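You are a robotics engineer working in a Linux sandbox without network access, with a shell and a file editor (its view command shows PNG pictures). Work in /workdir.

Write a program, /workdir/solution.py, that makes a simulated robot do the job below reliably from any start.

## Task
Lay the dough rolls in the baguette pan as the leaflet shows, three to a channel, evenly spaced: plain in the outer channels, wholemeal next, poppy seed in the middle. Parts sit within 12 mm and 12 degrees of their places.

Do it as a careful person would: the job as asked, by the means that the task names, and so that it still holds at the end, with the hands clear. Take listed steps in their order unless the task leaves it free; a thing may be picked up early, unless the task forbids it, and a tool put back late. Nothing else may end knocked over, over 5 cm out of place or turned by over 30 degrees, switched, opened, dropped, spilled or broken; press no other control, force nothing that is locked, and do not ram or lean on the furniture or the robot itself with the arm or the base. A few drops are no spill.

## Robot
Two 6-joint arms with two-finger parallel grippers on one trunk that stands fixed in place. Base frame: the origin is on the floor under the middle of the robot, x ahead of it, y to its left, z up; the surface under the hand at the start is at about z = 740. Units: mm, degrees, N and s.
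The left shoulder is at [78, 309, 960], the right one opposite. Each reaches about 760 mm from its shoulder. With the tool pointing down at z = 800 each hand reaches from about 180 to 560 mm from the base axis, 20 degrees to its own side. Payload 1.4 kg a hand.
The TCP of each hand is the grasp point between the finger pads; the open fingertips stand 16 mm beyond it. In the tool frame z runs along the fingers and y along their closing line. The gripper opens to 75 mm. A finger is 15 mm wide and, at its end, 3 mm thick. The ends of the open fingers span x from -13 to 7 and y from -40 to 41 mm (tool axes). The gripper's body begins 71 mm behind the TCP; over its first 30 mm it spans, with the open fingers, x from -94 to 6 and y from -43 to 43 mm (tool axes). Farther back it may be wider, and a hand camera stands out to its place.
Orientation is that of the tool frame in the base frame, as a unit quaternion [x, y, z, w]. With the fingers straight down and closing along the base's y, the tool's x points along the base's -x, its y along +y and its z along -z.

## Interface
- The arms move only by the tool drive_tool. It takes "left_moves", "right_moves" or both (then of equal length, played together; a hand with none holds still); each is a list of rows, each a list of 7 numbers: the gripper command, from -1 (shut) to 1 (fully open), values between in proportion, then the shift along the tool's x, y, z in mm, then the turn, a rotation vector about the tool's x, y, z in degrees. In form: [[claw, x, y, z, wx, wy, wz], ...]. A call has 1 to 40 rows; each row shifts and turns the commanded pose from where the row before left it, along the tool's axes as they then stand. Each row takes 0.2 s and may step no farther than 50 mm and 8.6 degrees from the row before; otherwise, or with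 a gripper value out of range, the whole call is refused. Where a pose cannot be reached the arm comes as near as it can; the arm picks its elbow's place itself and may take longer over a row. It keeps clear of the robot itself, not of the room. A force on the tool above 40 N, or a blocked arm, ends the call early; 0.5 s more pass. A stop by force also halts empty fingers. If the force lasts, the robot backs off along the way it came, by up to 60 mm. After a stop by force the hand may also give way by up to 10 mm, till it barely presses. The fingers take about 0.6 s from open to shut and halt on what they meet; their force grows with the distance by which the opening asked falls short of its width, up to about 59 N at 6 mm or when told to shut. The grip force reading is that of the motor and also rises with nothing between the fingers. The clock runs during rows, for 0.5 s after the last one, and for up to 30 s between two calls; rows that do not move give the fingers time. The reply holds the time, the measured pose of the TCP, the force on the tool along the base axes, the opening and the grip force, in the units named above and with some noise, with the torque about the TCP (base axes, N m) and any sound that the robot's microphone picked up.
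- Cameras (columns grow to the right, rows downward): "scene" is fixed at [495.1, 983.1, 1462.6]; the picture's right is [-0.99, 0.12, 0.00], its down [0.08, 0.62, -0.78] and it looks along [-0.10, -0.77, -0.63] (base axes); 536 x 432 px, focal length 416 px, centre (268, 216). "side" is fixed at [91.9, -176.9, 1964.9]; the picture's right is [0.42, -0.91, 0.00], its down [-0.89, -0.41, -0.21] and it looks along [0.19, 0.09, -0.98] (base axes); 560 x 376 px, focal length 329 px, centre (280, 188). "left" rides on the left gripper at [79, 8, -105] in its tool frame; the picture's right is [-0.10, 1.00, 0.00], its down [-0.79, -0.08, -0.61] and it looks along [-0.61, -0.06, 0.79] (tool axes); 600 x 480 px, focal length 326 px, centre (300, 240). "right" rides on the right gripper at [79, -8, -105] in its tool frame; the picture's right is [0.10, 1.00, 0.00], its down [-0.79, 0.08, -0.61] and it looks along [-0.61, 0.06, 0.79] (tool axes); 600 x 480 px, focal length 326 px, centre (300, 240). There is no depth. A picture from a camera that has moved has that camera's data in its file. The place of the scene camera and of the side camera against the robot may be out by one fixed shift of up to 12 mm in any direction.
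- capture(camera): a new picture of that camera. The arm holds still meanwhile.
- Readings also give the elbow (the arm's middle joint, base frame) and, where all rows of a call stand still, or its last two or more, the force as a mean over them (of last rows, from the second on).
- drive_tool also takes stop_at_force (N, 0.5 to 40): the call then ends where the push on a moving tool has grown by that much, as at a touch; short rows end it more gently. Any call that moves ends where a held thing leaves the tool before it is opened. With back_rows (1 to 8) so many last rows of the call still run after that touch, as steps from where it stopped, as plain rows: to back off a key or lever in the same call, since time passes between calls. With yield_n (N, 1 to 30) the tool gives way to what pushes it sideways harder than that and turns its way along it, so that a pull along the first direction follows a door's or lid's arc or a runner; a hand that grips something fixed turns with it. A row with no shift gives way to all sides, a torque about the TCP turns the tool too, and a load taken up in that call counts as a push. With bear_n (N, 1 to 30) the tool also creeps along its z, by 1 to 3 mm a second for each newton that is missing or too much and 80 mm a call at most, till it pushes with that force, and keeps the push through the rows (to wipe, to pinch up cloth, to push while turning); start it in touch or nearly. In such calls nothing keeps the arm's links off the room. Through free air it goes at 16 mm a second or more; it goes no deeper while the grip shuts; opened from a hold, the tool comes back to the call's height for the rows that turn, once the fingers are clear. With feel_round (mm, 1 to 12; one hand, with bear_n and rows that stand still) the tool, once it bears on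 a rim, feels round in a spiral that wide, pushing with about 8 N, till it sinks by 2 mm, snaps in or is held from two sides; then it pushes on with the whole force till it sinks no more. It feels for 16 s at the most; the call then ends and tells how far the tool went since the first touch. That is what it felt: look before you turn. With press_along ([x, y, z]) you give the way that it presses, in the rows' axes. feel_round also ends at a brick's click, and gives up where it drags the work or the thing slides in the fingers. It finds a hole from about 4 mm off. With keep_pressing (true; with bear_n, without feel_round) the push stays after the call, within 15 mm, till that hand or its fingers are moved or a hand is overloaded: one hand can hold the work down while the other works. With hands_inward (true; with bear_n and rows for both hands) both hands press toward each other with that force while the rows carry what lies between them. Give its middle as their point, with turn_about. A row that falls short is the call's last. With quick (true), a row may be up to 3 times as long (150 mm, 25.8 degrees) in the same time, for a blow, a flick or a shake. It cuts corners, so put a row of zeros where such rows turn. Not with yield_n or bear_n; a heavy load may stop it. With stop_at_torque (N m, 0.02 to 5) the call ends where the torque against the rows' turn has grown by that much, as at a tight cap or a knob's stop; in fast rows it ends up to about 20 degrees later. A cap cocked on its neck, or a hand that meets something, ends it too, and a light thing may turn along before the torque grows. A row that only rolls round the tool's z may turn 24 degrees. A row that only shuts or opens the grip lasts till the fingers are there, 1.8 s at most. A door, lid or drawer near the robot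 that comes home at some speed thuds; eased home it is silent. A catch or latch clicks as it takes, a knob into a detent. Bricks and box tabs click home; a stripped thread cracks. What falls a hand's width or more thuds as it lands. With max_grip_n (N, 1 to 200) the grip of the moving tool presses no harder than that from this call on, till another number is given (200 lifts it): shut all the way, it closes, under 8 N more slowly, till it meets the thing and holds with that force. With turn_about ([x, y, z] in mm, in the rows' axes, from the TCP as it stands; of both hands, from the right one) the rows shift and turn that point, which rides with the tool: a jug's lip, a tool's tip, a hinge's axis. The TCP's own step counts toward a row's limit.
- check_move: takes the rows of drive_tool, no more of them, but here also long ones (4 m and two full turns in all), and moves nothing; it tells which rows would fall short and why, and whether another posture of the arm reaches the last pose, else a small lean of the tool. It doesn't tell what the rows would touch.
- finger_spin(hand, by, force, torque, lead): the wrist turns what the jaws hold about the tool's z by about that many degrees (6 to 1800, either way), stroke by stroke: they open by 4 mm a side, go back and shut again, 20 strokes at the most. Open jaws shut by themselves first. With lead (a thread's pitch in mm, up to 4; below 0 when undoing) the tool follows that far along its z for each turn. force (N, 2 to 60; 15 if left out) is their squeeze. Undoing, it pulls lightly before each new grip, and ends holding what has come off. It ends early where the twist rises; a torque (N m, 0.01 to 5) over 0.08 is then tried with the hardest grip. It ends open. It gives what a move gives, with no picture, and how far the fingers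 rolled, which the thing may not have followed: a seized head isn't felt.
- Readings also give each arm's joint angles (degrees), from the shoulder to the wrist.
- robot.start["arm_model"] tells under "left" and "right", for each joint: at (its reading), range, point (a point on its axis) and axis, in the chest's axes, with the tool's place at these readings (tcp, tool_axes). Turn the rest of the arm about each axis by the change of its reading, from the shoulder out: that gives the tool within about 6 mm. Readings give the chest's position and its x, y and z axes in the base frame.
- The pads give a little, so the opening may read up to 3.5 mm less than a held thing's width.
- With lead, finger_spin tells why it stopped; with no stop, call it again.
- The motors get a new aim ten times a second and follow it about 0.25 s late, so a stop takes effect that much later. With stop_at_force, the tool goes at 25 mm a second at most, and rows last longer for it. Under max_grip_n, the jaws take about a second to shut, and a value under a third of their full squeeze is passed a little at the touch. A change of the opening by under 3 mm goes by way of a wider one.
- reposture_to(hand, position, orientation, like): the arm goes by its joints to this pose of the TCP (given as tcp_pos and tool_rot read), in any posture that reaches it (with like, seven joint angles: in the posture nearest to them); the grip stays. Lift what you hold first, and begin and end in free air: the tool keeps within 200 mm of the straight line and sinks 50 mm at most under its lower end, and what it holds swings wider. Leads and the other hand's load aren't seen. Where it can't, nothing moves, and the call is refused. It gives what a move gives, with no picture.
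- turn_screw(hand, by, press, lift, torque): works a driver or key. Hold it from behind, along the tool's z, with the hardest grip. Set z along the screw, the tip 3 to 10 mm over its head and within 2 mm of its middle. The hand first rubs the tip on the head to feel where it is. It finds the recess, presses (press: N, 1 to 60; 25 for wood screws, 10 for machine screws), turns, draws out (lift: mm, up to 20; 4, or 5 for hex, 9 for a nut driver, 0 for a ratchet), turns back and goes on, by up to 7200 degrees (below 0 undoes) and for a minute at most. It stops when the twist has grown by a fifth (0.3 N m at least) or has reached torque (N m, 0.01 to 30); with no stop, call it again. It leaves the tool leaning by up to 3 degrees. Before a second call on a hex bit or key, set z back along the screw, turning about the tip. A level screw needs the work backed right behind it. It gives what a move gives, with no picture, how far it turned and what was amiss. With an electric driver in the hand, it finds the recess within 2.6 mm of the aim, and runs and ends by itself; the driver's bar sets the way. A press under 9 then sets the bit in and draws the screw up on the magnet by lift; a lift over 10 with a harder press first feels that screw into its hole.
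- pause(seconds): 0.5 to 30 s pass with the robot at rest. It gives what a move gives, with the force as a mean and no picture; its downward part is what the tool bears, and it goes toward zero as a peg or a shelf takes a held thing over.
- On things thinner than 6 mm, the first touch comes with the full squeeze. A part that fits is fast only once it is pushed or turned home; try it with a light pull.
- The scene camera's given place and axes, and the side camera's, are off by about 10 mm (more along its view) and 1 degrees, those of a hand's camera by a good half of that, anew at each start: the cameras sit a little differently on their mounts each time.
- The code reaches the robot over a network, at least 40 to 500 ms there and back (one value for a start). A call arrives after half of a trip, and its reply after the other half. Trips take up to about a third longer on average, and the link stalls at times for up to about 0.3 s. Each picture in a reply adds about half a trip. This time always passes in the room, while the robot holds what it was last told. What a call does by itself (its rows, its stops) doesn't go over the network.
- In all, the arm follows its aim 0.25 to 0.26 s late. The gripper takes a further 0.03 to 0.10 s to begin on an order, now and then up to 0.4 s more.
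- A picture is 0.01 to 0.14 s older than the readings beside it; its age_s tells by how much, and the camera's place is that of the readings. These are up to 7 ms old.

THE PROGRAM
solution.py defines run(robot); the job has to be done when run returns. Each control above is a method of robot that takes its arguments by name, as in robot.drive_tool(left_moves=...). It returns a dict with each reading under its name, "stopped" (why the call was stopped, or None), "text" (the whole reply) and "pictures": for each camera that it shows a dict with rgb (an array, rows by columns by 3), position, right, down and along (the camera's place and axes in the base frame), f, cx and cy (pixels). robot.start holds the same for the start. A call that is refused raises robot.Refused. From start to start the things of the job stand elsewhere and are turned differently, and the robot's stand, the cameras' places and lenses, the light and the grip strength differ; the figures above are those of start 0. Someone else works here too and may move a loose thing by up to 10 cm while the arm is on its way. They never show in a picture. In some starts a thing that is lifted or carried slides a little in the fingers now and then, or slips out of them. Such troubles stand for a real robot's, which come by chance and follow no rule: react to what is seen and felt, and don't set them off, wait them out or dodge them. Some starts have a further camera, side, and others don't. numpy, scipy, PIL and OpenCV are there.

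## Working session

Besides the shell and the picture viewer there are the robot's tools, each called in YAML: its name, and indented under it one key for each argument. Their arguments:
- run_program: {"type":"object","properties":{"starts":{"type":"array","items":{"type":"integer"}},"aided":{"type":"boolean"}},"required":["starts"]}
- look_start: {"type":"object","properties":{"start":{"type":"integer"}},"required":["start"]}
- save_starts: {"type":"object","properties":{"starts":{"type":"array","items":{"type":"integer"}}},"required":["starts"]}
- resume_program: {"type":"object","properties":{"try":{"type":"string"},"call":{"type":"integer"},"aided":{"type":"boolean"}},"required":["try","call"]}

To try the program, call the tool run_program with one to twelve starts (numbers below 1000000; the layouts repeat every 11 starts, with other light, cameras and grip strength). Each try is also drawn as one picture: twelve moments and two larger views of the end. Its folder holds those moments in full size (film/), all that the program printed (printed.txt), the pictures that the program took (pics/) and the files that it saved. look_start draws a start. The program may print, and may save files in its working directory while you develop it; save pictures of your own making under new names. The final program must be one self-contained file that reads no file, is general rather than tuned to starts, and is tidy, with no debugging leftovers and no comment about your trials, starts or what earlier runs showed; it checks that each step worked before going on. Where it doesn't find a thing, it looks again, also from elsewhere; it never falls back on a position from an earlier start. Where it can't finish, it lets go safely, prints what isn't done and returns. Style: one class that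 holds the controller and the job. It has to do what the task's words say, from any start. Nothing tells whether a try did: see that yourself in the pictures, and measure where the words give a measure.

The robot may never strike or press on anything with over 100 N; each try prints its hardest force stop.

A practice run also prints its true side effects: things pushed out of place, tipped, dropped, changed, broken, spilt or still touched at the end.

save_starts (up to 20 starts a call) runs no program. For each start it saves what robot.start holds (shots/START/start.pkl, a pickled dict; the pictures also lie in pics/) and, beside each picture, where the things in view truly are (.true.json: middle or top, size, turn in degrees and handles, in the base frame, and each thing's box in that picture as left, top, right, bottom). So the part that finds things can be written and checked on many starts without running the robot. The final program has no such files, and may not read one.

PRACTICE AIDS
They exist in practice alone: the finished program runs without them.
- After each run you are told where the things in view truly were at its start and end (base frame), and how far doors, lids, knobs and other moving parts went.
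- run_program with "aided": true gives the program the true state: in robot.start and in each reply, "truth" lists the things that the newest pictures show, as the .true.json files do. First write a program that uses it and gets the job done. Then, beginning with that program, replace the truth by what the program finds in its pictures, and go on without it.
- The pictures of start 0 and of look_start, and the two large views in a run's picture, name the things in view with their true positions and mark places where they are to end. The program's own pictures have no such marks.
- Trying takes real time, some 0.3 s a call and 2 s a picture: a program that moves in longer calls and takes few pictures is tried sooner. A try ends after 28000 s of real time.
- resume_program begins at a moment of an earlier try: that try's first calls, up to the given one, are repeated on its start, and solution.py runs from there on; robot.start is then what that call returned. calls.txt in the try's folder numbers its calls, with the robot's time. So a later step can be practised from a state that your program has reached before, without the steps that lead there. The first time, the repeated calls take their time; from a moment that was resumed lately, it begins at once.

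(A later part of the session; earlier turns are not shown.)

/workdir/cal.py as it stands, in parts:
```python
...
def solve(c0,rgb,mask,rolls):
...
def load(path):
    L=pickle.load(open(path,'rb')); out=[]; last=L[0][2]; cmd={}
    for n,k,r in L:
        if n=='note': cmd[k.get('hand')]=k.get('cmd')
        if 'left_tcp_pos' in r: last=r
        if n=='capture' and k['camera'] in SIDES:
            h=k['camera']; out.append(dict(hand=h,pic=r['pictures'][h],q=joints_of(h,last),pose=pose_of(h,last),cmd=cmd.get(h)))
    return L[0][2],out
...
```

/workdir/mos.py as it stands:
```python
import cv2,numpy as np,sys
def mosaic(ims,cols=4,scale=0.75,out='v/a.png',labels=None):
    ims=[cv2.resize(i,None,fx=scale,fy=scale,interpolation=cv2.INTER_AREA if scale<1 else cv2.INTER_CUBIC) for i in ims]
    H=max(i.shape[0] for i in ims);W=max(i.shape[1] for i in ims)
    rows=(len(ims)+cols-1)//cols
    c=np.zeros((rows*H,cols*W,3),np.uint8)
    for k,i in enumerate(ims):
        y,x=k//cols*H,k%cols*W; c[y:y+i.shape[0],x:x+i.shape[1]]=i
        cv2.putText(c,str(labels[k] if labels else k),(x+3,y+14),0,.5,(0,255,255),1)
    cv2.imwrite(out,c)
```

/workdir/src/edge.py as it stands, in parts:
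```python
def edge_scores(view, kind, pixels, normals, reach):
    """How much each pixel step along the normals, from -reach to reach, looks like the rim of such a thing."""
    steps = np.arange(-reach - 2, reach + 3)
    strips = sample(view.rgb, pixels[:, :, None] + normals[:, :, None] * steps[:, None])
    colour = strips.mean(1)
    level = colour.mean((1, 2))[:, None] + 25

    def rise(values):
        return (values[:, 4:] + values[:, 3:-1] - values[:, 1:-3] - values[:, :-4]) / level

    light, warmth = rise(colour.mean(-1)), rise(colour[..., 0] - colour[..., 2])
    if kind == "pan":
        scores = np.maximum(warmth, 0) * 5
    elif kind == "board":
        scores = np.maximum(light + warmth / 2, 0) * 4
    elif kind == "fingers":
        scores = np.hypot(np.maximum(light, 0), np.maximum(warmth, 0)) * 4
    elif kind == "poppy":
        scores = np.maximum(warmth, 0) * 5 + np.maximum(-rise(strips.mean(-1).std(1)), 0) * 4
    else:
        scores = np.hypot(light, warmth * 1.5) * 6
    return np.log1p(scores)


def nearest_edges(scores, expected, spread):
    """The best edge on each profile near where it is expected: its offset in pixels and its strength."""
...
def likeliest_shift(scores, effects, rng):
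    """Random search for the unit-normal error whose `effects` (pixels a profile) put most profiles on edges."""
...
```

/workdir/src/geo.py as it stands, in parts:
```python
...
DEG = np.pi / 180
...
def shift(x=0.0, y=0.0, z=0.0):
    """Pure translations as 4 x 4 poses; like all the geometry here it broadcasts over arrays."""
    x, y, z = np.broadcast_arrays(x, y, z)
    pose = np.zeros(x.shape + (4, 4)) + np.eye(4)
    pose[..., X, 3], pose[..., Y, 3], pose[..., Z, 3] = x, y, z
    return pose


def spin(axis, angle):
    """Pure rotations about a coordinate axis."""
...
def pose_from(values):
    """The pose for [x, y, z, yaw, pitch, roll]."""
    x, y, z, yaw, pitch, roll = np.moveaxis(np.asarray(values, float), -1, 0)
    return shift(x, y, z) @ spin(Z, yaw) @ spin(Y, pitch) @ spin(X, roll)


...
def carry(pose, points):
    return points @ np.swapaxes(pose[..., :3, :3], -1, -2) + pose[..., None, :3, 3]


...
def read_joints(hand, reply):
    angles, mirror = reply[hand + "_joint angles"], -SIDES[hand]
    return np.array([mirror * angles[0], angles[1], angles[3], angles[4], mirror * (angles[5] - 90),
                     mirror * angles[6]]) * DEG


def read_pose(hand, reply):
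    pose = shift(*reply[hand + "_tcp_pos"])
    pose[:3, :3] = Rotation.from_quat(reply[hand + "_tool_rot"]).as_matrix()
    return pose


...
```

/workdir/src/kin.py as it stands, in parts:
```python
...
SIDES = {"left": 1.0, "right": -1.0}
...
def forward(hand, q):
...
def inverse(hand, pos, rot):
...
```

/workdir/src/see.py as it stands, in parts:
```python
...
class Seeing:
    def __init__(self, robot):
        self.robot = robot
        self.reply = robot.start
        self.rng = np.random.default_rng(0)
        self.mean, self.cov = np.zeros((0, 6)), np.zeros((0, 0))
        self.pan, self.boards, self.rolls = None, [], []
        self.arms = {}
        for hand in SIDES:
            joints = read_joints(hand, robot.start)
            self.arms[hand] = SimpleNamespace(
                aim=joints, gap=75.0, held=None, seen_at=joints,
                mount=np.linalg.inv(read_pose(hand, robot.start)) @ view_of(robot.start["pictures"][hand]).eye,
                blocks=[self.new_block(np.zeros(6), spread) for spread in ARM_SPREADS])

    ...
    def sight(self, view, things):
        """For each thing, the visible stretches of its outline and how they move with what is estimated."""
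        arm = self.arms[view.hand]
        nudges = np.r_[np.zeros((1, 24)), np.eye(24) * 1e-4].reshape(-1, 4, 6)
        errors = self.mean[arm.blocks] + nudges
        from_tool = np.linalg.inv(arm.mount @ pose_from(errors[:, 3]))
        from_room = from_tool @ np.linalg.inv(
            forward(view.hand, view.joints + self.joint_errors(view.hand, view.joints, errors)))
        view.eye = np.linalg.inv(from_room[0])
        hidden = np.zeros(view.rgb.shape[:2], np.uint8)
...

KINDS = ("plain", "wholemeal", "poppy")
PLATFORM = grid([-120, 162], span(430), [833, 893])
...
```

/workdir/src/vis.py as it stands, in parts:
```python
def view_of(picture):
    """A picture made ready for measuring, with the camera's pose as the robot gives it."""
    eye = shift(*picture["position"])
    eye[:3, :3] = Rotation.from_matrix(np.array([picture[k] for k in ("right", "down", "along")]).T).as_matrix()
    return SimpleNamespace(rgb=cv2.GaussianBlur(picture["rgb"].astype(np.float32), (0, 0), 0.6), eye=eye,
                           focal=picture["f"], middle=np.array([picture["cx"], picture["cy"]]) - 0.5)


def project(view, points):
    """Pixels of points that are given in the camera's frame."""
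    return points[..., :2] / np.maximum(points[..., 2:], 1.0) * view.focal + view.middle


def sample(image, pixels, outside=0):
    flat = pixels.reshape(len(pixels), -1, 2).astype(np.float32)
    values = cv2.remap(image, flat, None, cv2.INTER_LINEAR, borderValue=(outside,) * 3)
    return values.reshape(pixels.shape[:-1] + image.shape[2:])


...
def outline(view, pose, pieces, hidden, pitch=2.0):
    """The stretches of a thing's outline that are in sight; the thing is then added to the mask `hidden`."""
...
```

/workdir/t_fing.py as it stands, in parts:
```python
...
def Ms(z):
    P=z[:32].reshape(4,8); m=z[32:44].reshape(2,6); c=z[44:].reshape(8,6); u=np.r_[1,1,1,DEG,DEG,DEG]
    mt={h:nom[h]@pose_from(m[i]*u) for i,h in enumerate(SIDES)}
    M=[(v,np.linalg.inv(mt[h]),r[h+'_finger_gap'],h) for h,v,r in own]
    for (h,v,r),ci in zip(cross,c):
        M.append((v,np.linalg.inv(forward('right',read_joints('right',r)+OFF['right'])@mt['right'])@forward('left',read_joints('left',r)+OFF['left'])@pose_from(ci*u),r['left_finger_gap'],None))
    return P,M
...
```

View /workdir/v/a.png

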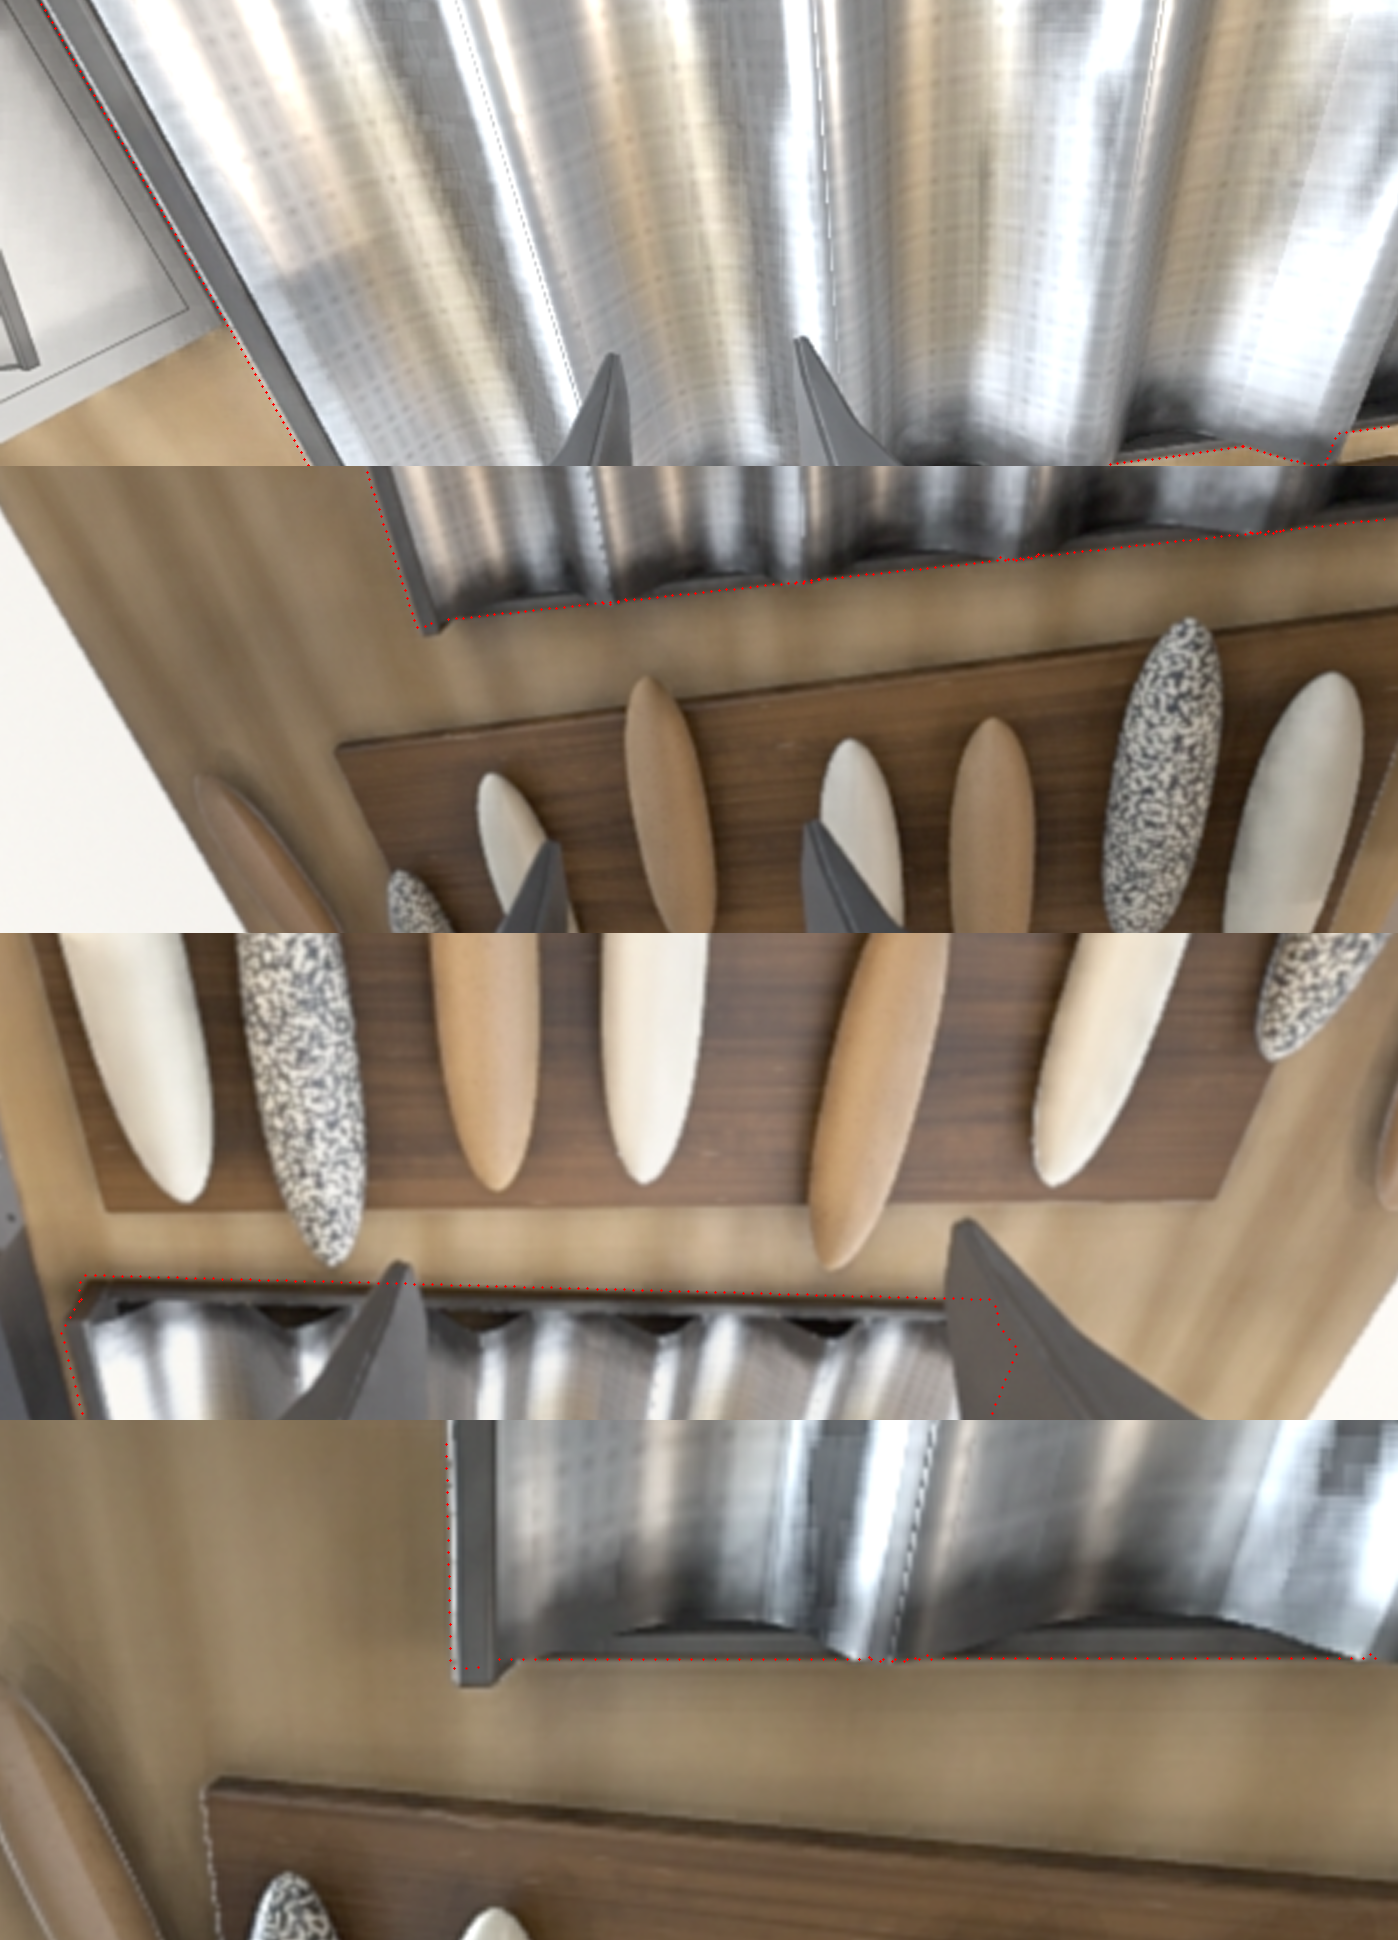

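```bash
cd /workdir; mkdir -p old/src2; cp src/*.py old/src2/; rm src/kin.py src/see.py
cat > src/shapes.py <<'E'


# ---- The things, each in its own frame. A roll's x is its axis; the pan's x runs across its channels.

TABLE = 740.0
KINDS = ("plain", "wholemeal", "poppy")
RECIPE = ("plain", "wholemeal", "poppy", "wholemeal", "plain")
PLACES_ALONG = (190.0, -190.0, 0.0)
ROLL_HALF, ROLL_WIDE, ROLL_HIGH, ROLL_FLAT = 80.0, 17.95, 16.7, 13.3
PAN_HALF, PAN_BAR, PAN_RAIL, PAN_FLOOR, CHANNEL, CHANNEL_RADIUS = (205.0, 301.0), 9.0, 32.0, 6.0, 78.0, 43.0
BOARD_HALF, BOARD_TOP, BOARD_BESIDE_PAN = (235.0, 90.0), 12.0, (50.0, 440.0)
LEAFLET_FOOT, LEAFLET_HALF, LEAFLET_SLOPE, LEAFLET_TOP = 220.0, 235.0, 1.5, 320.0
PLATFORM = np.array([[-120.0, -430.0, 782.0], [161.0, 430.0, 893.0]])

# A finger, section by section: z in the tool frame, the two ends of its width along x, its thickness.
FINGER = np.array([[16, 3.5, -6.5, 1.2], [12, 7, -9, 2.2], [-2, 7, -21, 5], [-20, 6.5, -36, 10.2],
                   [-52, 6, -80, 24], [-71, 2, -94, 26]])
FINGERTIP = FINGER[0, 0]


def grid(*axes):
    return np.stack(np.meshgrid(*axes, indexing="ij"), -1).reshape(-1, len(axes)).astype(float)


def span(half, count=13):
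    return np.linspace(-half, half, count)


def girth(along):
    """A roll's thickness at a place along its axis, as a share of that at its middle."""
    return (1 - np.minimum(np.abs(along) / ROLL_HALF, 1) ** 2.6) ** 0.555


def roll_skin(along):
    """Rings of points round a roll: ellipses with a flat underside."""
    around, size = np.arange(48) * np.pi / 24, girth(along)[:, None]
    return np.stack(np.broadcast_arrays(along[:, None], ROLL_WIDE * size * np.cos(around),
                                        np.maximum(ROLL_HIGH * size * np.sin(around), -ROLL_FLAT)), -1)


def pan_height(across):
    off_middle = (across + CHANNEL / 2) % CHANNEL - CHANNEL / 2
    sheet = PAN_FLOOR + CHANNEL_RADIUS - np.sqrt(CHANNEL_RADIUS ** 2 - off_middle ** 2)
    return np.where(np.abs(across) > 2.5 * CHANNEL, PAN_RAIL, sheet)


def pieces_of(kind):
    """Convex pieces, as clouds of points, that make up a thing's outline."""
    if kind in KINDS:
        return [roll_skin(ROLL_HALF * np.cos(np.linspace(0, np.pi, 41))).reshape(-1, 3)]
    if kind == "board":
        return [grid(span(BOARD_HALF[X]), span(BOARD_HALF[Y]), [0, BOARD_TOP])]
    width, length = PAN_HALF
    pieces = [grid(span(width), span(length), [0, PAN_BAR])]
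    pieces += [grid([side * 2.5 * CHANNEL, side * width], span(length), [0, PAN_RAIL]) for side in (1, -1)]
    for ridge in np.arange(-1.5, 2) * CHANNEL:
        for flanks in ([-9, -1, 1, 9], [-23, -9, 9, 23]):
            corners = grid(ridge + np.array(flanks), span(length - 6))
            pieces.append(np.c_[corners, pan_height(corners[:, X])])
    return pieces


def finger_pieces(gap):
    pieces = []
    for side in (1, -1):
        rings = [np.array([[front, gap / 2, z], [front, gap / 2 + thick, z], [back, gap / 2, z],
                           [back, gap / 2 + min(thick, 2 + thick / 2), z]]) * [1, side, 1]
                 for z, front, back, thick in FINGER]
        pieces += [np.r_[a, b] for a, b in zip(rings, rings[1:])]
    return pieces


def gripper_body(gap):
    return grid(np.linspace(-94, 6, 6), span(max(46, gap / 2 + 27), 7), [-101, -57])
E
cat > src/find.py <<'E'


# ---- Finding things anew.

def blur(image, sigma):
    return cv2.GaussianBlur(image, (0, 0), sigma)


def in_sight(view, points):
    """The pixels of points in the room, and which of them the hand does not hide."""
    seen = carry(np.linalg.inv(view.eye), points.reshape(-1, 3)).reshape(points.shape)
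    pixels = project(view, seen)
    return pixels, (sample(view.hand_mask, pixels, outside=1) == 0) & (seen[..., Z] > 30)


def find_pan(views):
    """Where the grey pan on the warm-coloured table best matches a map of the views: its x, y and yaw."""
    step = 5.0
    xs, ys = np.arange(-100, 1000, step), np.arange(-800, 800, step)
    points = grid(xs, ys, [TABLE + 10]).reshape(len(xs), len(ys), 3)
    total, count = 0.0, 1e-3
    for view in views:
        pixels, visible = in_sight(view, points)
        visible &= np.linalg.norm(points - view.eye[:3, 3], axis=-1) < 600
        colour = sample(blur(view.rgb, 2), pixels)
        warmth = (colour[..., 0] - colour[..., 2]) / (colour.sum(-1) + 20)
        total, count = total + visible * np.clip((warmth - 0.1) / 0.06, -1, 1), count + visible
    warm = (total / count).astype(np.float32)
    cells = grid(span(400, 161), span(400, 161), [0])
    best = []
    for yaw in np.arange(-24, 25, 3) * DEG:
        x, y, _ = carry(spin(Z, -yaw), cells).T
        on_pan = (np.abs(x) < PAN_HALF[X]) & (np.abs(y) < PAN_HALF[Y])
        around = (np.abs(x - 40) < PAN_HALF[X] + 40) & (np.abs(y) > LEAFLET_HALF) & (np.abs(y) < PAN_HALF[Y] + 60)
        pattern = np.where(on_pan, np.where(np.abs(y) > LEAFLET_HALF, -1.0, -0.2), around)
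        match = cv2.filter2D(warm, -1, pattern.reshape(161, 161).astype(np.float32), borderType=cv2.BORDER_CONSTANT)
        i, j = np.unravel_index(match.argmax(), match.shape)
        best.append((match[i, j] / np.abs(pattern).sum(), xs[i], ys[j], yaw))
    merit, *place = max(best)
    return place if merit > 0.35 else None


def edge_field(view):
    """For each pixel, the direction of the edge there as a doubled angle, as long as that edge is distinct."""
    light = np.log(view.rgb.mean(-1) + 20)
    speckle = np.sqrt(blur((light - blur(light, 2)) ** 2, 2))
    logs = np.log(blur(cv2.medianBlur(view.rgb, 5), 1) + 20)
    layers = np.dstack([logs.mean(-1), 2.5 * (logs[..., 0] - logs[..., 2]), 2 * speckle])
    down, right = np.gradient(layers, axis=(0, 1))
    field = np.dstack([(down ** 2 - right ** 2).sum(-1), -2 * (right * down).sum(-1)])
    return blur(field, 1.5) / (blur((right ** 2 + down ** 2).sum(-1), 1.5)[..., None] + 0.025 ** 2)


def roll_guesses(view, ground):
    """Poses at which a roll's outline would run along edges of the picture, best first."""
    places = grid(np.arange(120, 900, 6), np.arange(-750, 750, 6))
    places = np.c_[places, np.minimum(height_at(ground, places), TABLE + BOARD_TOP) + ROLL_FLAT + 1]
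    rays = places - view.eye[:3, 3]
    ranges = np.linalg.norm(rays, axis=1)
    places = places[in_sight(view, places[:, None])[1][:, 0] & (ranges < 480) & (-rays[:, Z] > 0.5 * ranges)]
    if not len(places):
        return np.zeros((0, 4))
    field, middles = edge_field(view), carry(np.linalg.inv(view.eye), places).astype(np.float32)
    along = np.array([-80, -75, -66, -54, -38, -14, 14, 38, 54, 66, 75, 80])
    rim = np.c_[np.r_[along, along[-2::-1]], 17.3 * np.r_[girth(along), -girth(along[-2::-1])]].astype(np.float32)
    guesses = []
    for yaw in np.arange(0, 180, 6) * DEG:
        axis = (np.array([np.cos(yaw), np.sin(yaw), 0]) @ view.eye[:3, :3]).astype(np.float32)
        across = np.cross(axis, middles)
        across /= np.linalg.norm(across, axis=1, keepdims=True)
        corners = project(view, middles[:, None] + rim[:, :1] * axis + rim[:, 1:] * across[:, None])
        pixels, (right, down) = (corners[:, 1:] + corners[:, :-1]) / 2, np.moveaxis(np.diff(corners, axis=1), -1, 0)
        visible = sample(view.hand_mask, pixels, outside=1) == 0
        edges = sample(field, pixels)
        fit = (edges[..., 0] * (right ** 2 - down ** 2) + edges[..., 1] * 2 * right * down) / (right ** 2 + down ** 2)
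        merit = (fit * visible).sum(1) / (visible.sum(1) + 3) * (visible.mean(1) > 0.7)
        guesses.append(np.c_[merit, places, np.full(len(places), yaw)][merit > 0.25])
    guesses = np.concatenate(guesses)
    return guesses[np.argsort(-guesses[:, 0]), 1:]


def kind_seen(view, pose):
    """The kind of roll that the picture's colours show at a pose; None if it is too hidden or fits none."""
    pixels, visible = in_sight(view, carry(pose, grid(span(52, 53), span(6, 7), [0])).reshape(53, 7, 3))
    rings = sample(view.rgb, pixels)[visible.all(1)]
    if len(rings) < 15:
        return None
    light, colour = rings.mean(-1), np.median(rings, axis=(0, 1))
    speckle = np.median(np.abs(light[3:] - light[:-3])) / (light.mean() + 10)
    warmth = (colour[0] - colour[2]) / (colour.sum() + 20)
    view.dbg = (speckle, warmth, colour.mean())
    return "poppy" if speckle > 0.05 else "wholemeal" if warmth > 0.12 else "plain"


def roll_gap(pose, other):
    """About how much room there is between the rolls at two poses; negative where they overlap."""
    along = span(66, 12)
    spines = [carry(p, along[:, None] * [1, 0, 0]) for p in (pose, other)]
    reach = ROLL_WIDE * (girth(along)[:, None] + girth(along))
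    return (np.linalg.norm(spines[0][..., :, None, :] - spines[1][..., None, :, :], axis=-1) - reach).min((-1, -2))


def tilt_evidence(view, sight, tilt):
    """The log-likelihood of each of TILTS, from how wide a roll looks and where its flat side shows."""
    own = sight.effects[:, 6 * sight.thing.block:][:, :5]
    normals = own[:, :3] @ pose_from([0, 0, 0, *tilt])[:3, :3]
    rings = roll_skin(sight.points[:, X])[..., 1:]
    turned = np.einsum("ni,tij->tnj", normals[:, 1:], spin(X, np.r_[tilt[2], TILTS] - tilt[2])[:, 1:3, 1:3])
    reach = np.einsum("tnj,nkj->tnk", turned, rings).max(-1)
    spread = max(2.5, 2.0 * np.linalg.norm(normals, axis=1).mean())
    scores = edge_scores(view, sight.thing.kind, sight.pixels, sight.normals, int(2 * spread) + 4)
    misses, strengths = nearest_edges(scores, np.zeros(len(scores)), spread)
    noise = TILT_NOISE[sight.thing.kind]
    slack = np.c_[own * spreads(1.2, [0.5, 1.0, 0])[:5], np.full(len(own), 0.5 * noise)] / noise
    misses, trust = (misses - reach[1:] + reach[0]) / noise, np.clip(strengths - 0.3, 0, 1) * 0.4
    left = misses / 4
    for _ in range(5):
        weighted = slack * (trust / (1 + left ** 2 / 2))[..., None]
        errors = np.linalg.solve(np.eye(6) + slack.T @ weighted, np.einsum("tni,tn->ti", weighted, misses)[..., None])
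        left = misses - errors[..., 0] @ slack.T
    evidence = -(trust * np.log1p(left ** 2 / 2)).sum(1) - (errors ** 2).sum((1, 2)) / 2
    return np.logaddexp(evidence - evidence.max(), -6.0)


def tilt_prior(middle, spread, doubt):
    """A log-belief over TILTS: near the given tilt but for some doubt."""
    near = np.exp(-0.5 * (wrapped(TILTS - middle) / spread) ** 2)
    return np.log((1 - doubt) * near / near.sum() + doubt / len(TILTS))


def wrapped(angle, period=2 * np.pi):
    return (angle + period / 2) % period - period / 2


TILTS = np.arange(-180, 180, 4) * DEG
TILT_NOISE = {"plain": 0.4, "wholemeal": 0.35, "poppy": 0.9}


# ---- A height map of what stands on the table.

MAP_CORNER, MAP_STEP, MAP_SHAPE = np.array([60.0, -800.0]), 1.5, (620, 1066)


def height_at(heights, points):
    cells = np.clip(np.round((points[..., :2] - MAP_CORNER) / MAP_STEP).astype(int), 0, np.array(MAP_SHAPE) - 1)
    return heights[cells[..., X], cells[..., Y]]


def stamp(heights, pose, half, profile):
    """Raises the map to profile(x, y), given in the frame of a thing at this pose, within its half sizes."""
    corners = (carry(pose, grid(span(half[X], 2), span(half[Y], 2), [0]))[:, :2] - MAP_CORNER) / MAP_STEP
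    low, high = (np.clip(ends.astype(int), 0, MAP_SHAPE) for ends in (corners.min(0), corners.max(0) + 2))
    patch = heights[low[X]:high[X], low[Y]:high[Y]]
    cells = grid(np.arange(low[X], high[X]), np.arange(low[Y], high[Y])) * MAP_STEP + MAP_CORNER
    x, y = np.linalg.solve(pose[:2, :2], (cells - pose[:2, 3]).T)
    tops = np.where((np.abs(x) < half[X]) & (np.abs(y) < half[Y]), pose[Z, 3] + pose[Z, X] * x + profile(x, y), 0)
    np.maximum(patch, tops.reshape(patch.shape), out=patch)


def roll_top(x, y):
    square = (ROLL_WIDE * girth(x)) ** 2 - y ** 2
    return np.where(square > 0, np.sqrt(np.abs(square)), -np.inf)


def resting(heights, x, y, yaw):
    """The height and pitch at which a roll comes to lie at a place, and whether the ground there is even."""
    along, slopes = span(76, 39), span(0.3, 61)
    ground = height_at(heights, carry(shift(x, y) @ spin(Z, yaw), grid(along, [-6, 0, 6], [0]))).reshape(-1, 3)
    floor = (ground - [1, 0, 1]).max(1) + np.minimum(ROLL_HIGH * girth(along), ROLL_FLAT)
    middles = (floor - slopes[:, None] * along).max(1)
    best = (middles + np.abs(slopes)).argmin()
    return middles[best], -np.arctan(slopes[best]), np.ptp(ground[5:-5]) < 2
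E
cat > src/c1.py <<'E'


def spreads(mm, degrees):
    return np.r_[np.broadcast_to(mm, 3), np.broadcast_to(degrees, 3) * DEG]


def joint_loads(joints):
    """The pull of gravity on each joint, about 1 with the arm stretched out level."""
    _, shoulder, elbow, wrist, yaw, roll = np.moveaxis(joints, -1, 0)
    hand = np.sin(shoulder + elbow + wrist) * np.cos(yaw)
    fore = 0.7 * np.sin(shoulder + elbow - 0.24) + 0.3 * hand
    return np.stack([0 * yaw, 0.5 * np.sin(shoulder) + 0.5 * fore, fore, hand, np.sin(yaw), 0 * roll], -1)


# An arm's errors: its joints' offsets, their flex under load, what changes with posture, and the camera's mount.
ARM_SPREADS = [np.array([1.2, 1.5, 1.5, 2, 2, 2.5]) * DEG, np.array([0.01, 1.2, 0.7, 0.8, 0.5, 0.01]) * DEG,
               np.array([0.25, 0.25, 0.3, 0.4, 0.4, 0.5]) * DEG, spreads(5.0, 0.5)]
EDGE_NOISE = {"pan": 2.0, "board": 2.5, "fingers": 4.0, "poppy": 1.8, "plain": 1.2, "wholemeal": 1.2}


class Baker:
    """Both arms' controller, and the job of filling the pan."""

    def __init__(self, robot):
        self.robot = robot
        self.reply = robot.start
        self.rng = np.random.default_rng(0)
        self.mean, self.cov, self.free_blocks = np.zeros((0, 6)), np.zeros((0, 0)), []
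        self.pan, self.boards, self.rolls = None, [], []
        self.arms = {}
        for hand in SIDES:
            joints = read_joints(hand, robot.start)
            self.arms[hand] = SimpleNamespace(
                aim=joints, gap=75.0, held=None, seen_at=joints,
                mount=np.linalg.inv(read_pose(hand, robot.start)) @ view_of(robot.start["pictures"][hand]).eye,
                blocks=[self.new_block(np.zeros(6), spread) for spread in ARM_SPREADS])

    # ---- What is known: one joint Gaussian over the arms' errors and the poses of all things, six numbers a block.

    def new_block(self, values, spread):
        if not self.free_blocks:
            self.free_blocks.append(len(self.mean))
            self.mean, self.cov = np.pad(self.mean, ((0, 1), (0, 0))), np.pad(self.cov, (0, 6))
        block = self.free_blocks.pop()
        self.set_block(block, values, spread)
        return block

    def set_block(self, block, values, spread):
        index = np.arange(6) + 6 * block
        self.mean[block] = values
        self.cov[index], self.cov[:, index] = 0, 0
        self.cov[index, index] = np.asarray(spread) ** 2

    def new_thing(self, kind, values, spread, **more):
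        return SimpleNamespace(kind=kind, pieces=pieces_of(kind), block=self.new_block(values, spread), **more)

    def forget(self, roll):
        self.rolls = [other for other in self.rolls if other is not roll]
        self.free_blocks.append(roll.block)

    def spread_of(self, thing):
        return np.sqrt(np.diag(self.cov)).reshape(-1, 6)[thing.block]

    def pose_of(self, thing):
        return pose_from(self.mean[thing.block])

    def level_pose(self, roll):
        return pose_from(self.mean[roll.block] * [1, 1, 1, 1, 1, 0])

    def joint_errors(self, hand, joints, errors=None):
        offset, flex, drift, _ = np.moveaxis(self.mean[self.arms[hand].blocks] if errors is None else errors, -2, 0)
        return offset + flex * joint_loads(joints) + drift

    def tool(self, hand, joints=None):
        """Where the tool truly is, now or at other readings of the joints."""
        joints = read_joints(hand, self.reply) if joints is None else joints
        return forward(hand, joints + self.joint_errors(hand, joints))

    def joints_for(self, hand, pose):
        """What the joints have to read for the tool to be truly at a pose."""
        joints = inverse(hand, pose)
        return joints - self.joint_errors(hand, joints - self.joint_errors(hand, joints))

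    def drift(self, hand, joints):
        """Forgets the part of the joints' errors that changes from posture to posture."""
        arm = self.arms[hand]
        moved = np.abs(joints - arm.seen_at)
        keep = np.exp(-moved / (20 * DEG) - moved.max() / (90 * DEG) - 0.03)
        index = np.arange(6) + 6 * arm.blocks[2]
        self.mean[arm.blocks[2]] *= keep
        self.cov[index] *= keep[:, None]
        self.cov[:, index] *= keep
        self.cov[index, index] += ARM_SPREADS[2] ** 2 * (1 - keep ** 2)
        arm.seen_at = joints

    def heights(self, rolls=()):
        """The height map of the table with the pan, the leaflet behind it, the boards and these rolls."""
        heights, pan = np.full(MAP_SHAPE, TABLE, np.float32), self.pose_of(self.pan)
        stamp(heights, pan, PAN_HALF, lambda x, y: pan_height(x))
        stamp(heights, pan @ shift(LEAFLET_FOOT + 150), (150, LEAFLET_HALF),
              lambda x, y: np.minimum((x + 150) * LEAFLET_SLOPE, LEAFLET_TOP))
        for board in self.boards:
            stamp(heights, self.pose_of(board), BOARD_HALF, lambda x, y: BOARD_TOP)
        for roll in rolls:
            stamp(heights, self.level_pose(roll), (ROLL_HALF, ROLL_WIDE), roll_top)
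        return heights
E
cat > src/c2.py <<'E'

    # ---- Measuring outlines in a hand camera's picture.

    def snap(self, hand):
        return self.view_from(hand, self.robot.capture(camera=hand)["pictures"][hand])

    def view_from(self, hand, picture):
        view, from_tool = view_of(picture), np.linalg.inv(self.arms[hand].mount)
        view.hand, view.joints, view.gap = hand, read_joints(hand, self.reply), self.reply[hand + "_finger_gap"]
        view.hand_mask = np.zeros(view.rgb.shape[:2], np.uint8)
        outline(view, from_tool, [gripper_body(view.gap), *finger_pieces(view.gap)], view.hand_mask)
        view.hand_mask = cv2.dilate(view.hand_mask, np.ones((15, 15)))
        return view

    def sight(self, view, things):
        """For each thing, the visible stretches of its outline and how they move with what is estimated."""
        arm = self.arms[view.hand]
        nudges = np.r_[np.zeros((1, 24)), np.eye(24) * 1e-4].reshape(-1, 4, 6)
        errors = self.mean[arm.blocks] + nudges
        from_tool = np.linalg.inv(arm.mount @ pose_from(errors[:, 3]))
        from_room = from_tool @ np.linalg.inv(
            forward(view.hand, view.joints + self.joint_errors(view.hand, view.joints, errors)))
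        view.eye = np.linalg.inv(from_room[0])
        hidden = np.zeros(view.rgb.shape[:2], np.uint8)
        outline(view, from_tool[0], [gripper_body(view.gap)], hidden)
        outline(view, from_room[0], [grid(PLATFORM[:, X], span(PLATFORM[1, Y]), PLATFORM[:, Z])], hidden)
        layers = {"fingers": 0, "pan": 3e3, "board": 4e3}
        sights = []
        for thing in sorted(things, key=lambda t: layers.get(t.kind, 1 if t is arm.held else np.linalg.norm(
                self.mean[t.block, :3] - view.eye[:3, 3]))):
            columns = np.add.outer(6 * np.array(arm.blocks), np.arange(6)).ravel()
            poses = from_tool
            if thing.kind != "fingers":
                own = pose_from(self.mean[thing.block] + nudges[:7, 0])
                frames = from_tool if thing is arm.held else from_room
                poses = np.r_[frames @ own[0], frames[0] @ own[1:]]
                columns = np.r_[columns, 6 * thing.block + np.arange(6)]
            if thing.kind in KINDS and np.linalg.norm(poses[0, :3, 3]) > 700:
                continue
            points, pixels, normals = outline(view, poses[0], thing.pieces, hidden, 3.0 if thing.kind in layers else 2.0)
            seen = carry(poses, points)
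            near = np.linalg.norm(seen[0], axis=1) < (700 if thing.kind in layers else 560)
            if near.sum() < 4:
                continue
            across = (project(view, seen[:, near]) * normals[near, 2]).sum(-1)
            effects = np.zeros((near.sum(), self.mean.size))
            effects[:, columns] = (across[1:] - across[0]).T / 1e-4
            sights.append(SimpleNamespace(thing=thing, points=points[near], pixels=pixels[near], normals=normals[near],
                                          effects=effects, range=np.linalg.norm(poses[0, :3, 3])))
        return sights

    def align(self, view, things, measured=None):
        """Updates the estimate by the outlines of things, or only of those measured; returns what was seen of each."""
        held = self.arms[view.hand].held
        things = [SimpleNamespace(kind="fingers", pieces=finger_pieces(view.gap), block=0), *things]
        measured = measured or things

        def sights_of(group):
            return [s for s in self.sight(view, things) if any(s.thing is thing for thing in group)]

        prior, root = self.mean.copy(), np.linalg.cholesky(self.cov)
        error, known = np.zeros(len(root)), np.eye(len(root))
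        groups = [[t for t in measured if t.kind == "fingers"],
                  [t for t in measured if t.kind != "fingers" and t is not held]]
        groups += [[t] for t in measured if t.kind != "fingers" and self.own_spread(t) > 2.0]
        for group in filter(None, groups):
            sights = sights_of(group)
            if not sights:
                continue
            doubt = np.linalg.inv(np.linalg.cholesky(known)).T
            effects = np.concatenate([s.effects for s in sights]) @ root
            reach = int(np.clip(3.5 * np.sqrt(((effects @ doubt) ** 2).sum(1).mean()), 6, 70))
            scores = np.concatenate([edge_scores(view, s.thing.kind, s.pixels, s.normals, reach) for s in sights])
            error += doubt @ likeliest_shift(scores, effects @ doubt, self.rng)
            known += effects.T @ effects / len(effects) / 2.0 ** 2
            self.mean = prior + (root @ error).reshape(-1, 6)
        for spread in (5.0, 3.5, 2.5, 2.0, 1.5):
            sights = sights_of(measured)
            if not sights:
                self.mean = prior
                return []
            for s in sights:
                scores = edge_scores(view, s.thing.kind, s.pixels, s.normals, int(2 * spread) + 4)
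                s.misses, s.strengths = nearest_edges(scores, np.zeros(len(scores)), spread)
            effects = np.concatenate([s.effects for s in sights]) @ root
            misses = np.concatenate([s.misses for s in sights])
            trust = np.concatenate([np.clip(s.strengths - 0.3, 0, 1) / EDGE_NOISE[s.thing.kind] ** 2 for s in sights])
            aims, left = misses + effects @ error, misses
            for _ in range(3):
                weights = trust / (1 + (left / (spread / 2)) ** 2) ** 2
                known = np.eye(len(root)) + effects.T @ (effects * weights[:, None])
                error = np.linalg.solve(known, effects.T @ (weights * aims))
                left = aims - effects @ error
            self.mean = prior + (root @ error).reshape(-1, 6)
        self.cov = root @ np.linalg.solve(known, root.T)
        self.cov = (self.cov + self.cov.T) / 2
        for s, part in zip(sights, np.split(left, np.cumsum([len(s.misses) for s in sights]))):
            s.found = (np.abs(part) < np.maximum(1.5, 350 / s.range)) & (s.strengths > 0.45)
        return sights

    def own_spread(self, thing):
        """How uncertain a thing's place would be if everything else were known."""
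        index = np.arange(2) + 6 * thing.block
        return np.diag(np.linalg.inv(self.cov))[index].min() ** -0.5

    def things(self):
        return [self.pan, *self.boards, *self.rolls]

    def lying(self, but=None):
        held = [arm.held for arm in self.arms.values()]
        return [roll for roll in self.rolls if not any(roll is other for other in [but, *held])]

    def discover(self, view):
        """The poses and kinds of the rolls in a view that are not known yet."""
        guesses, found = roll_guesses(view, self.heights()), []
        guesses = guesses[:4000]
        poses = shift(*guesses[:, :3].T) @ spin(Z, guesses[:, 3])
        for roll in self.lying():
            keep = roll_gap(poses, self.pose_of(roll)) > -22
            guesses, poses = guesses[keep], poses[keep]
        heights = self.heights(self.lying())
        for _ in range(14):
            if not len(guesses):
                break
            x, y, _, yaw = guesses[0]
            z, pitch, even = resting(heights, x, y, yaw)
            trial = self.new_thing(kind_seen(view, poses[0]) or "plain", [x, y, z, yaw, pitch, 0],
                                   spreads([5, 5, 1.5 if even else 4], [5, 1.5 if even else 5, 0.01]))
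            state = self.mean.copy(), self.cov.copy()
            sights = self.align(view, [*self.rolls, trial], [trial])
            values, pose = self.mean[trial.block].copy(), self.pose_of(trial)
            self.mean, self.cov = state
            self.free_blocks.append(trial.block)
            kind = kind_seen(view, pose)
            good = bool(kind and sights and whole_outline(sights[0]))
            self.dbg(view, values, kind, sights, good)
            if good:
                found.append((kind, values))
            keep = roll_gap(poses, pose) > -22 if good else np.linalg.norm(poses - poses[0], axis=(1, 2)) > 25
            keep[0] = False
            guesses, poses = guesses[keep], poses[keep]
        return found

    def add_roll(self, kind, values):
        x, y, _, yaw, _, _ = values
        z, pitch, even = resting(self.heights(self.lying()), x, y, yaw)
        on_board = even and abs(z - TABLE - BOARD_TOP - ROLL_FLAT) < 1
        spread = spreads([4, 4, 0.6], [4, 0.6, 0.01]) if on_board else spreads([4, 4, 3], [4, 4, 0.01])
        self.rolls.append(self.new_thing(kind, [x, y, z + (not on_board), yaw, pitch, 0], spread, tries=0,
                                         belief=tilt_prior(0, 2 * DEG, 0.2 if on_board else 0.7)))

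    def take_in(self, view, search=False):
        """Brings the estimate in line with a view: drops rolls that are not where they were and adds new ones."""
        self.drift(view.hand, view.joints)
        mean, cov = self.mean.copy(), self.cov.copy()
        sights = self.align(view, self.things())
        gone = [s.thing for s in sights if s.thing.kind in KINDS and missed(view, s)]
        for roll in gone:
            self.forget(roll)
        new = self.discover(view) if gone or search else []
        if gone or new:
            self.mean[:len(mean)] = mean
            self.cov[:len(cov)], self.cov[:, :len(cov)] = 0, 0
            self.cov[:len(cov), :len(cov)] = cov
            for kind, values in new:
                self.add_roll(kind, values)
            sights = self.align(view, self.things())
        for s in sights:
            if s.thing.kind in KINDS and s.thing is not self.arms[view.hand].held and s.found.sum() >= 12:
                s.thing.belief = s.thing.belief + tilt_evidence(view, s, self.mean[s.thing.block, 3:])
                self.mean[s.thing.block, 5] = TILTS[s.thing.belief.argmax()]
        return sights

    def dbg(self, *a):
        pass


def whole_outline(sight):
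    """Whether a roll's outline was found all round, toward both its ends too."""
    along = sight.points[:, X]
    ends = [sight.found[along * side > 45] for side in (1, -1)]
    return sight.found.mean() > 0.72 and all(end.sum() >= max(3, 0.55 * len(end)) for end in ends)


def missed(view, sight):
    """Whether a roll that should be in plain sight is not there."""
    return len(sight.found) > 20 and sight.range < 450 and sight.found.mean() < 0.4
E
python - <<'E'
s=open('/workdir/src/edge.py').read()
s=s.replace('''        scores = np.maximum(warmth, 0) * 5
    elif kind == "board"''','''        scores = np.maximum(warmth, 0) * 5 + np.maximum(light, 0) * 1.5
    elif kind == "board"''')
open('/workdir/src/edge.py','w').write(s)
s=open('/workdir/src/vis.py').read()
s=s.replace('''    flat = pixels.reshape(len(pixels), -1, 2).astype(np.float32)
''','''    flat = pixels.reshape(len(pixels), -1, 2).astype(np.float32)
    if len(flat) > 30000:
        return np.concatenate([sample(image, part, outside) for part in np.array_split(pixels, 2)])
''')
open('/workdir/src/vis.py','w').write(s)
E
cat > off.py <<'E'
import pickle,sys,time,glob,os
os.environ['OMP_NUM_THREADS']=os.environ['OPENBLAS_NUM_THREADS']='1'
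exec(''.join(open(f'src/{f}.py').read() for f in open('src/order').read().split()))
from mos import mosaic
np.set_printoptions(precision=1,suppress=True,linewidth=190)
def shots(run):
    L=pickle.load(open(run+'/log.pkl','rb')); B=Baker(SimpleNamespace(start=L[0][2])); out=[]; note=None
    for n,k,r in L:
        if 'left_tcp_pos' in r: B.reply=r
        if n=='note': note=k
        if n=='capture' and k['camera'] in SIDES:
            v=B.view_from(k['camera'],r['pictures'][k['camera']]); v.note=note; v.reply=B.reply; out.append(v)
    return B,out
def draw(v,sights,K=1):
    im=np.clip((v.rgb[...,::-1]/255)**.75*270,0,255).astype(np.uint8); im=cv2.resize(im,None,fx=K,fy=K).copy()
    for s in sights:
        for p,ok in zip(s.pixels[:,2],s.found): cv2.circle(im,tuple(np.round((p+.5)*K-.5).astype(int).tolist()),1,(0,255,0) if ok else (0,0,255),-1)
    return im
def kind_of(t): return [k for k in KINDS if k in t['name']][0]
def axis_of(t):
    return np.array(t['centre'],float)-[0,0,1.7*np.cos(t['tilt']*DEG)]
E
echo "geo vis shapes edge find c1 c2" > src/order
cat > t_e.py <<'E'
exec(open('off.py').read())
for run in sorted(glob.glob('runs/014_*')):
    B,V=shots(run); T=B.robot.start['truth']; pan=[t for t in T if 'pan' in t['name']][0]
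    n=len(V)//2; k=[i for i,v in enumerate(V) if v.hand=='right'][0]; V=V[:9]+V[k:k+9]
    t0=time.time(); p=find_pan(V); print(run,np.array(p)[:2]-pan['centre'][:2],p[2]/DEG,round(time.time()-t0,1))
E
python t_e.py
```

```text
runs/014_start0 [20. 10.] 0.0 0.3
runs/014_start1 [ 11. -10.] 0.0 0.2
runs/014_start10 [10. -5.] 0.0 0.2
runs/014_start2 [15. -5.] 0.0 0.3
runs/014_start3 [35.  0.] 0.0 0.2
runs/014_start5 [15.  0.] 0.0 0.2
runs/014_start6 [20.  5.] 0.0 0.2
runs/014_start8 [15.  0.] 0.0 0.2
runs/014_start9 [15. -5.] 0.0 0.2
```

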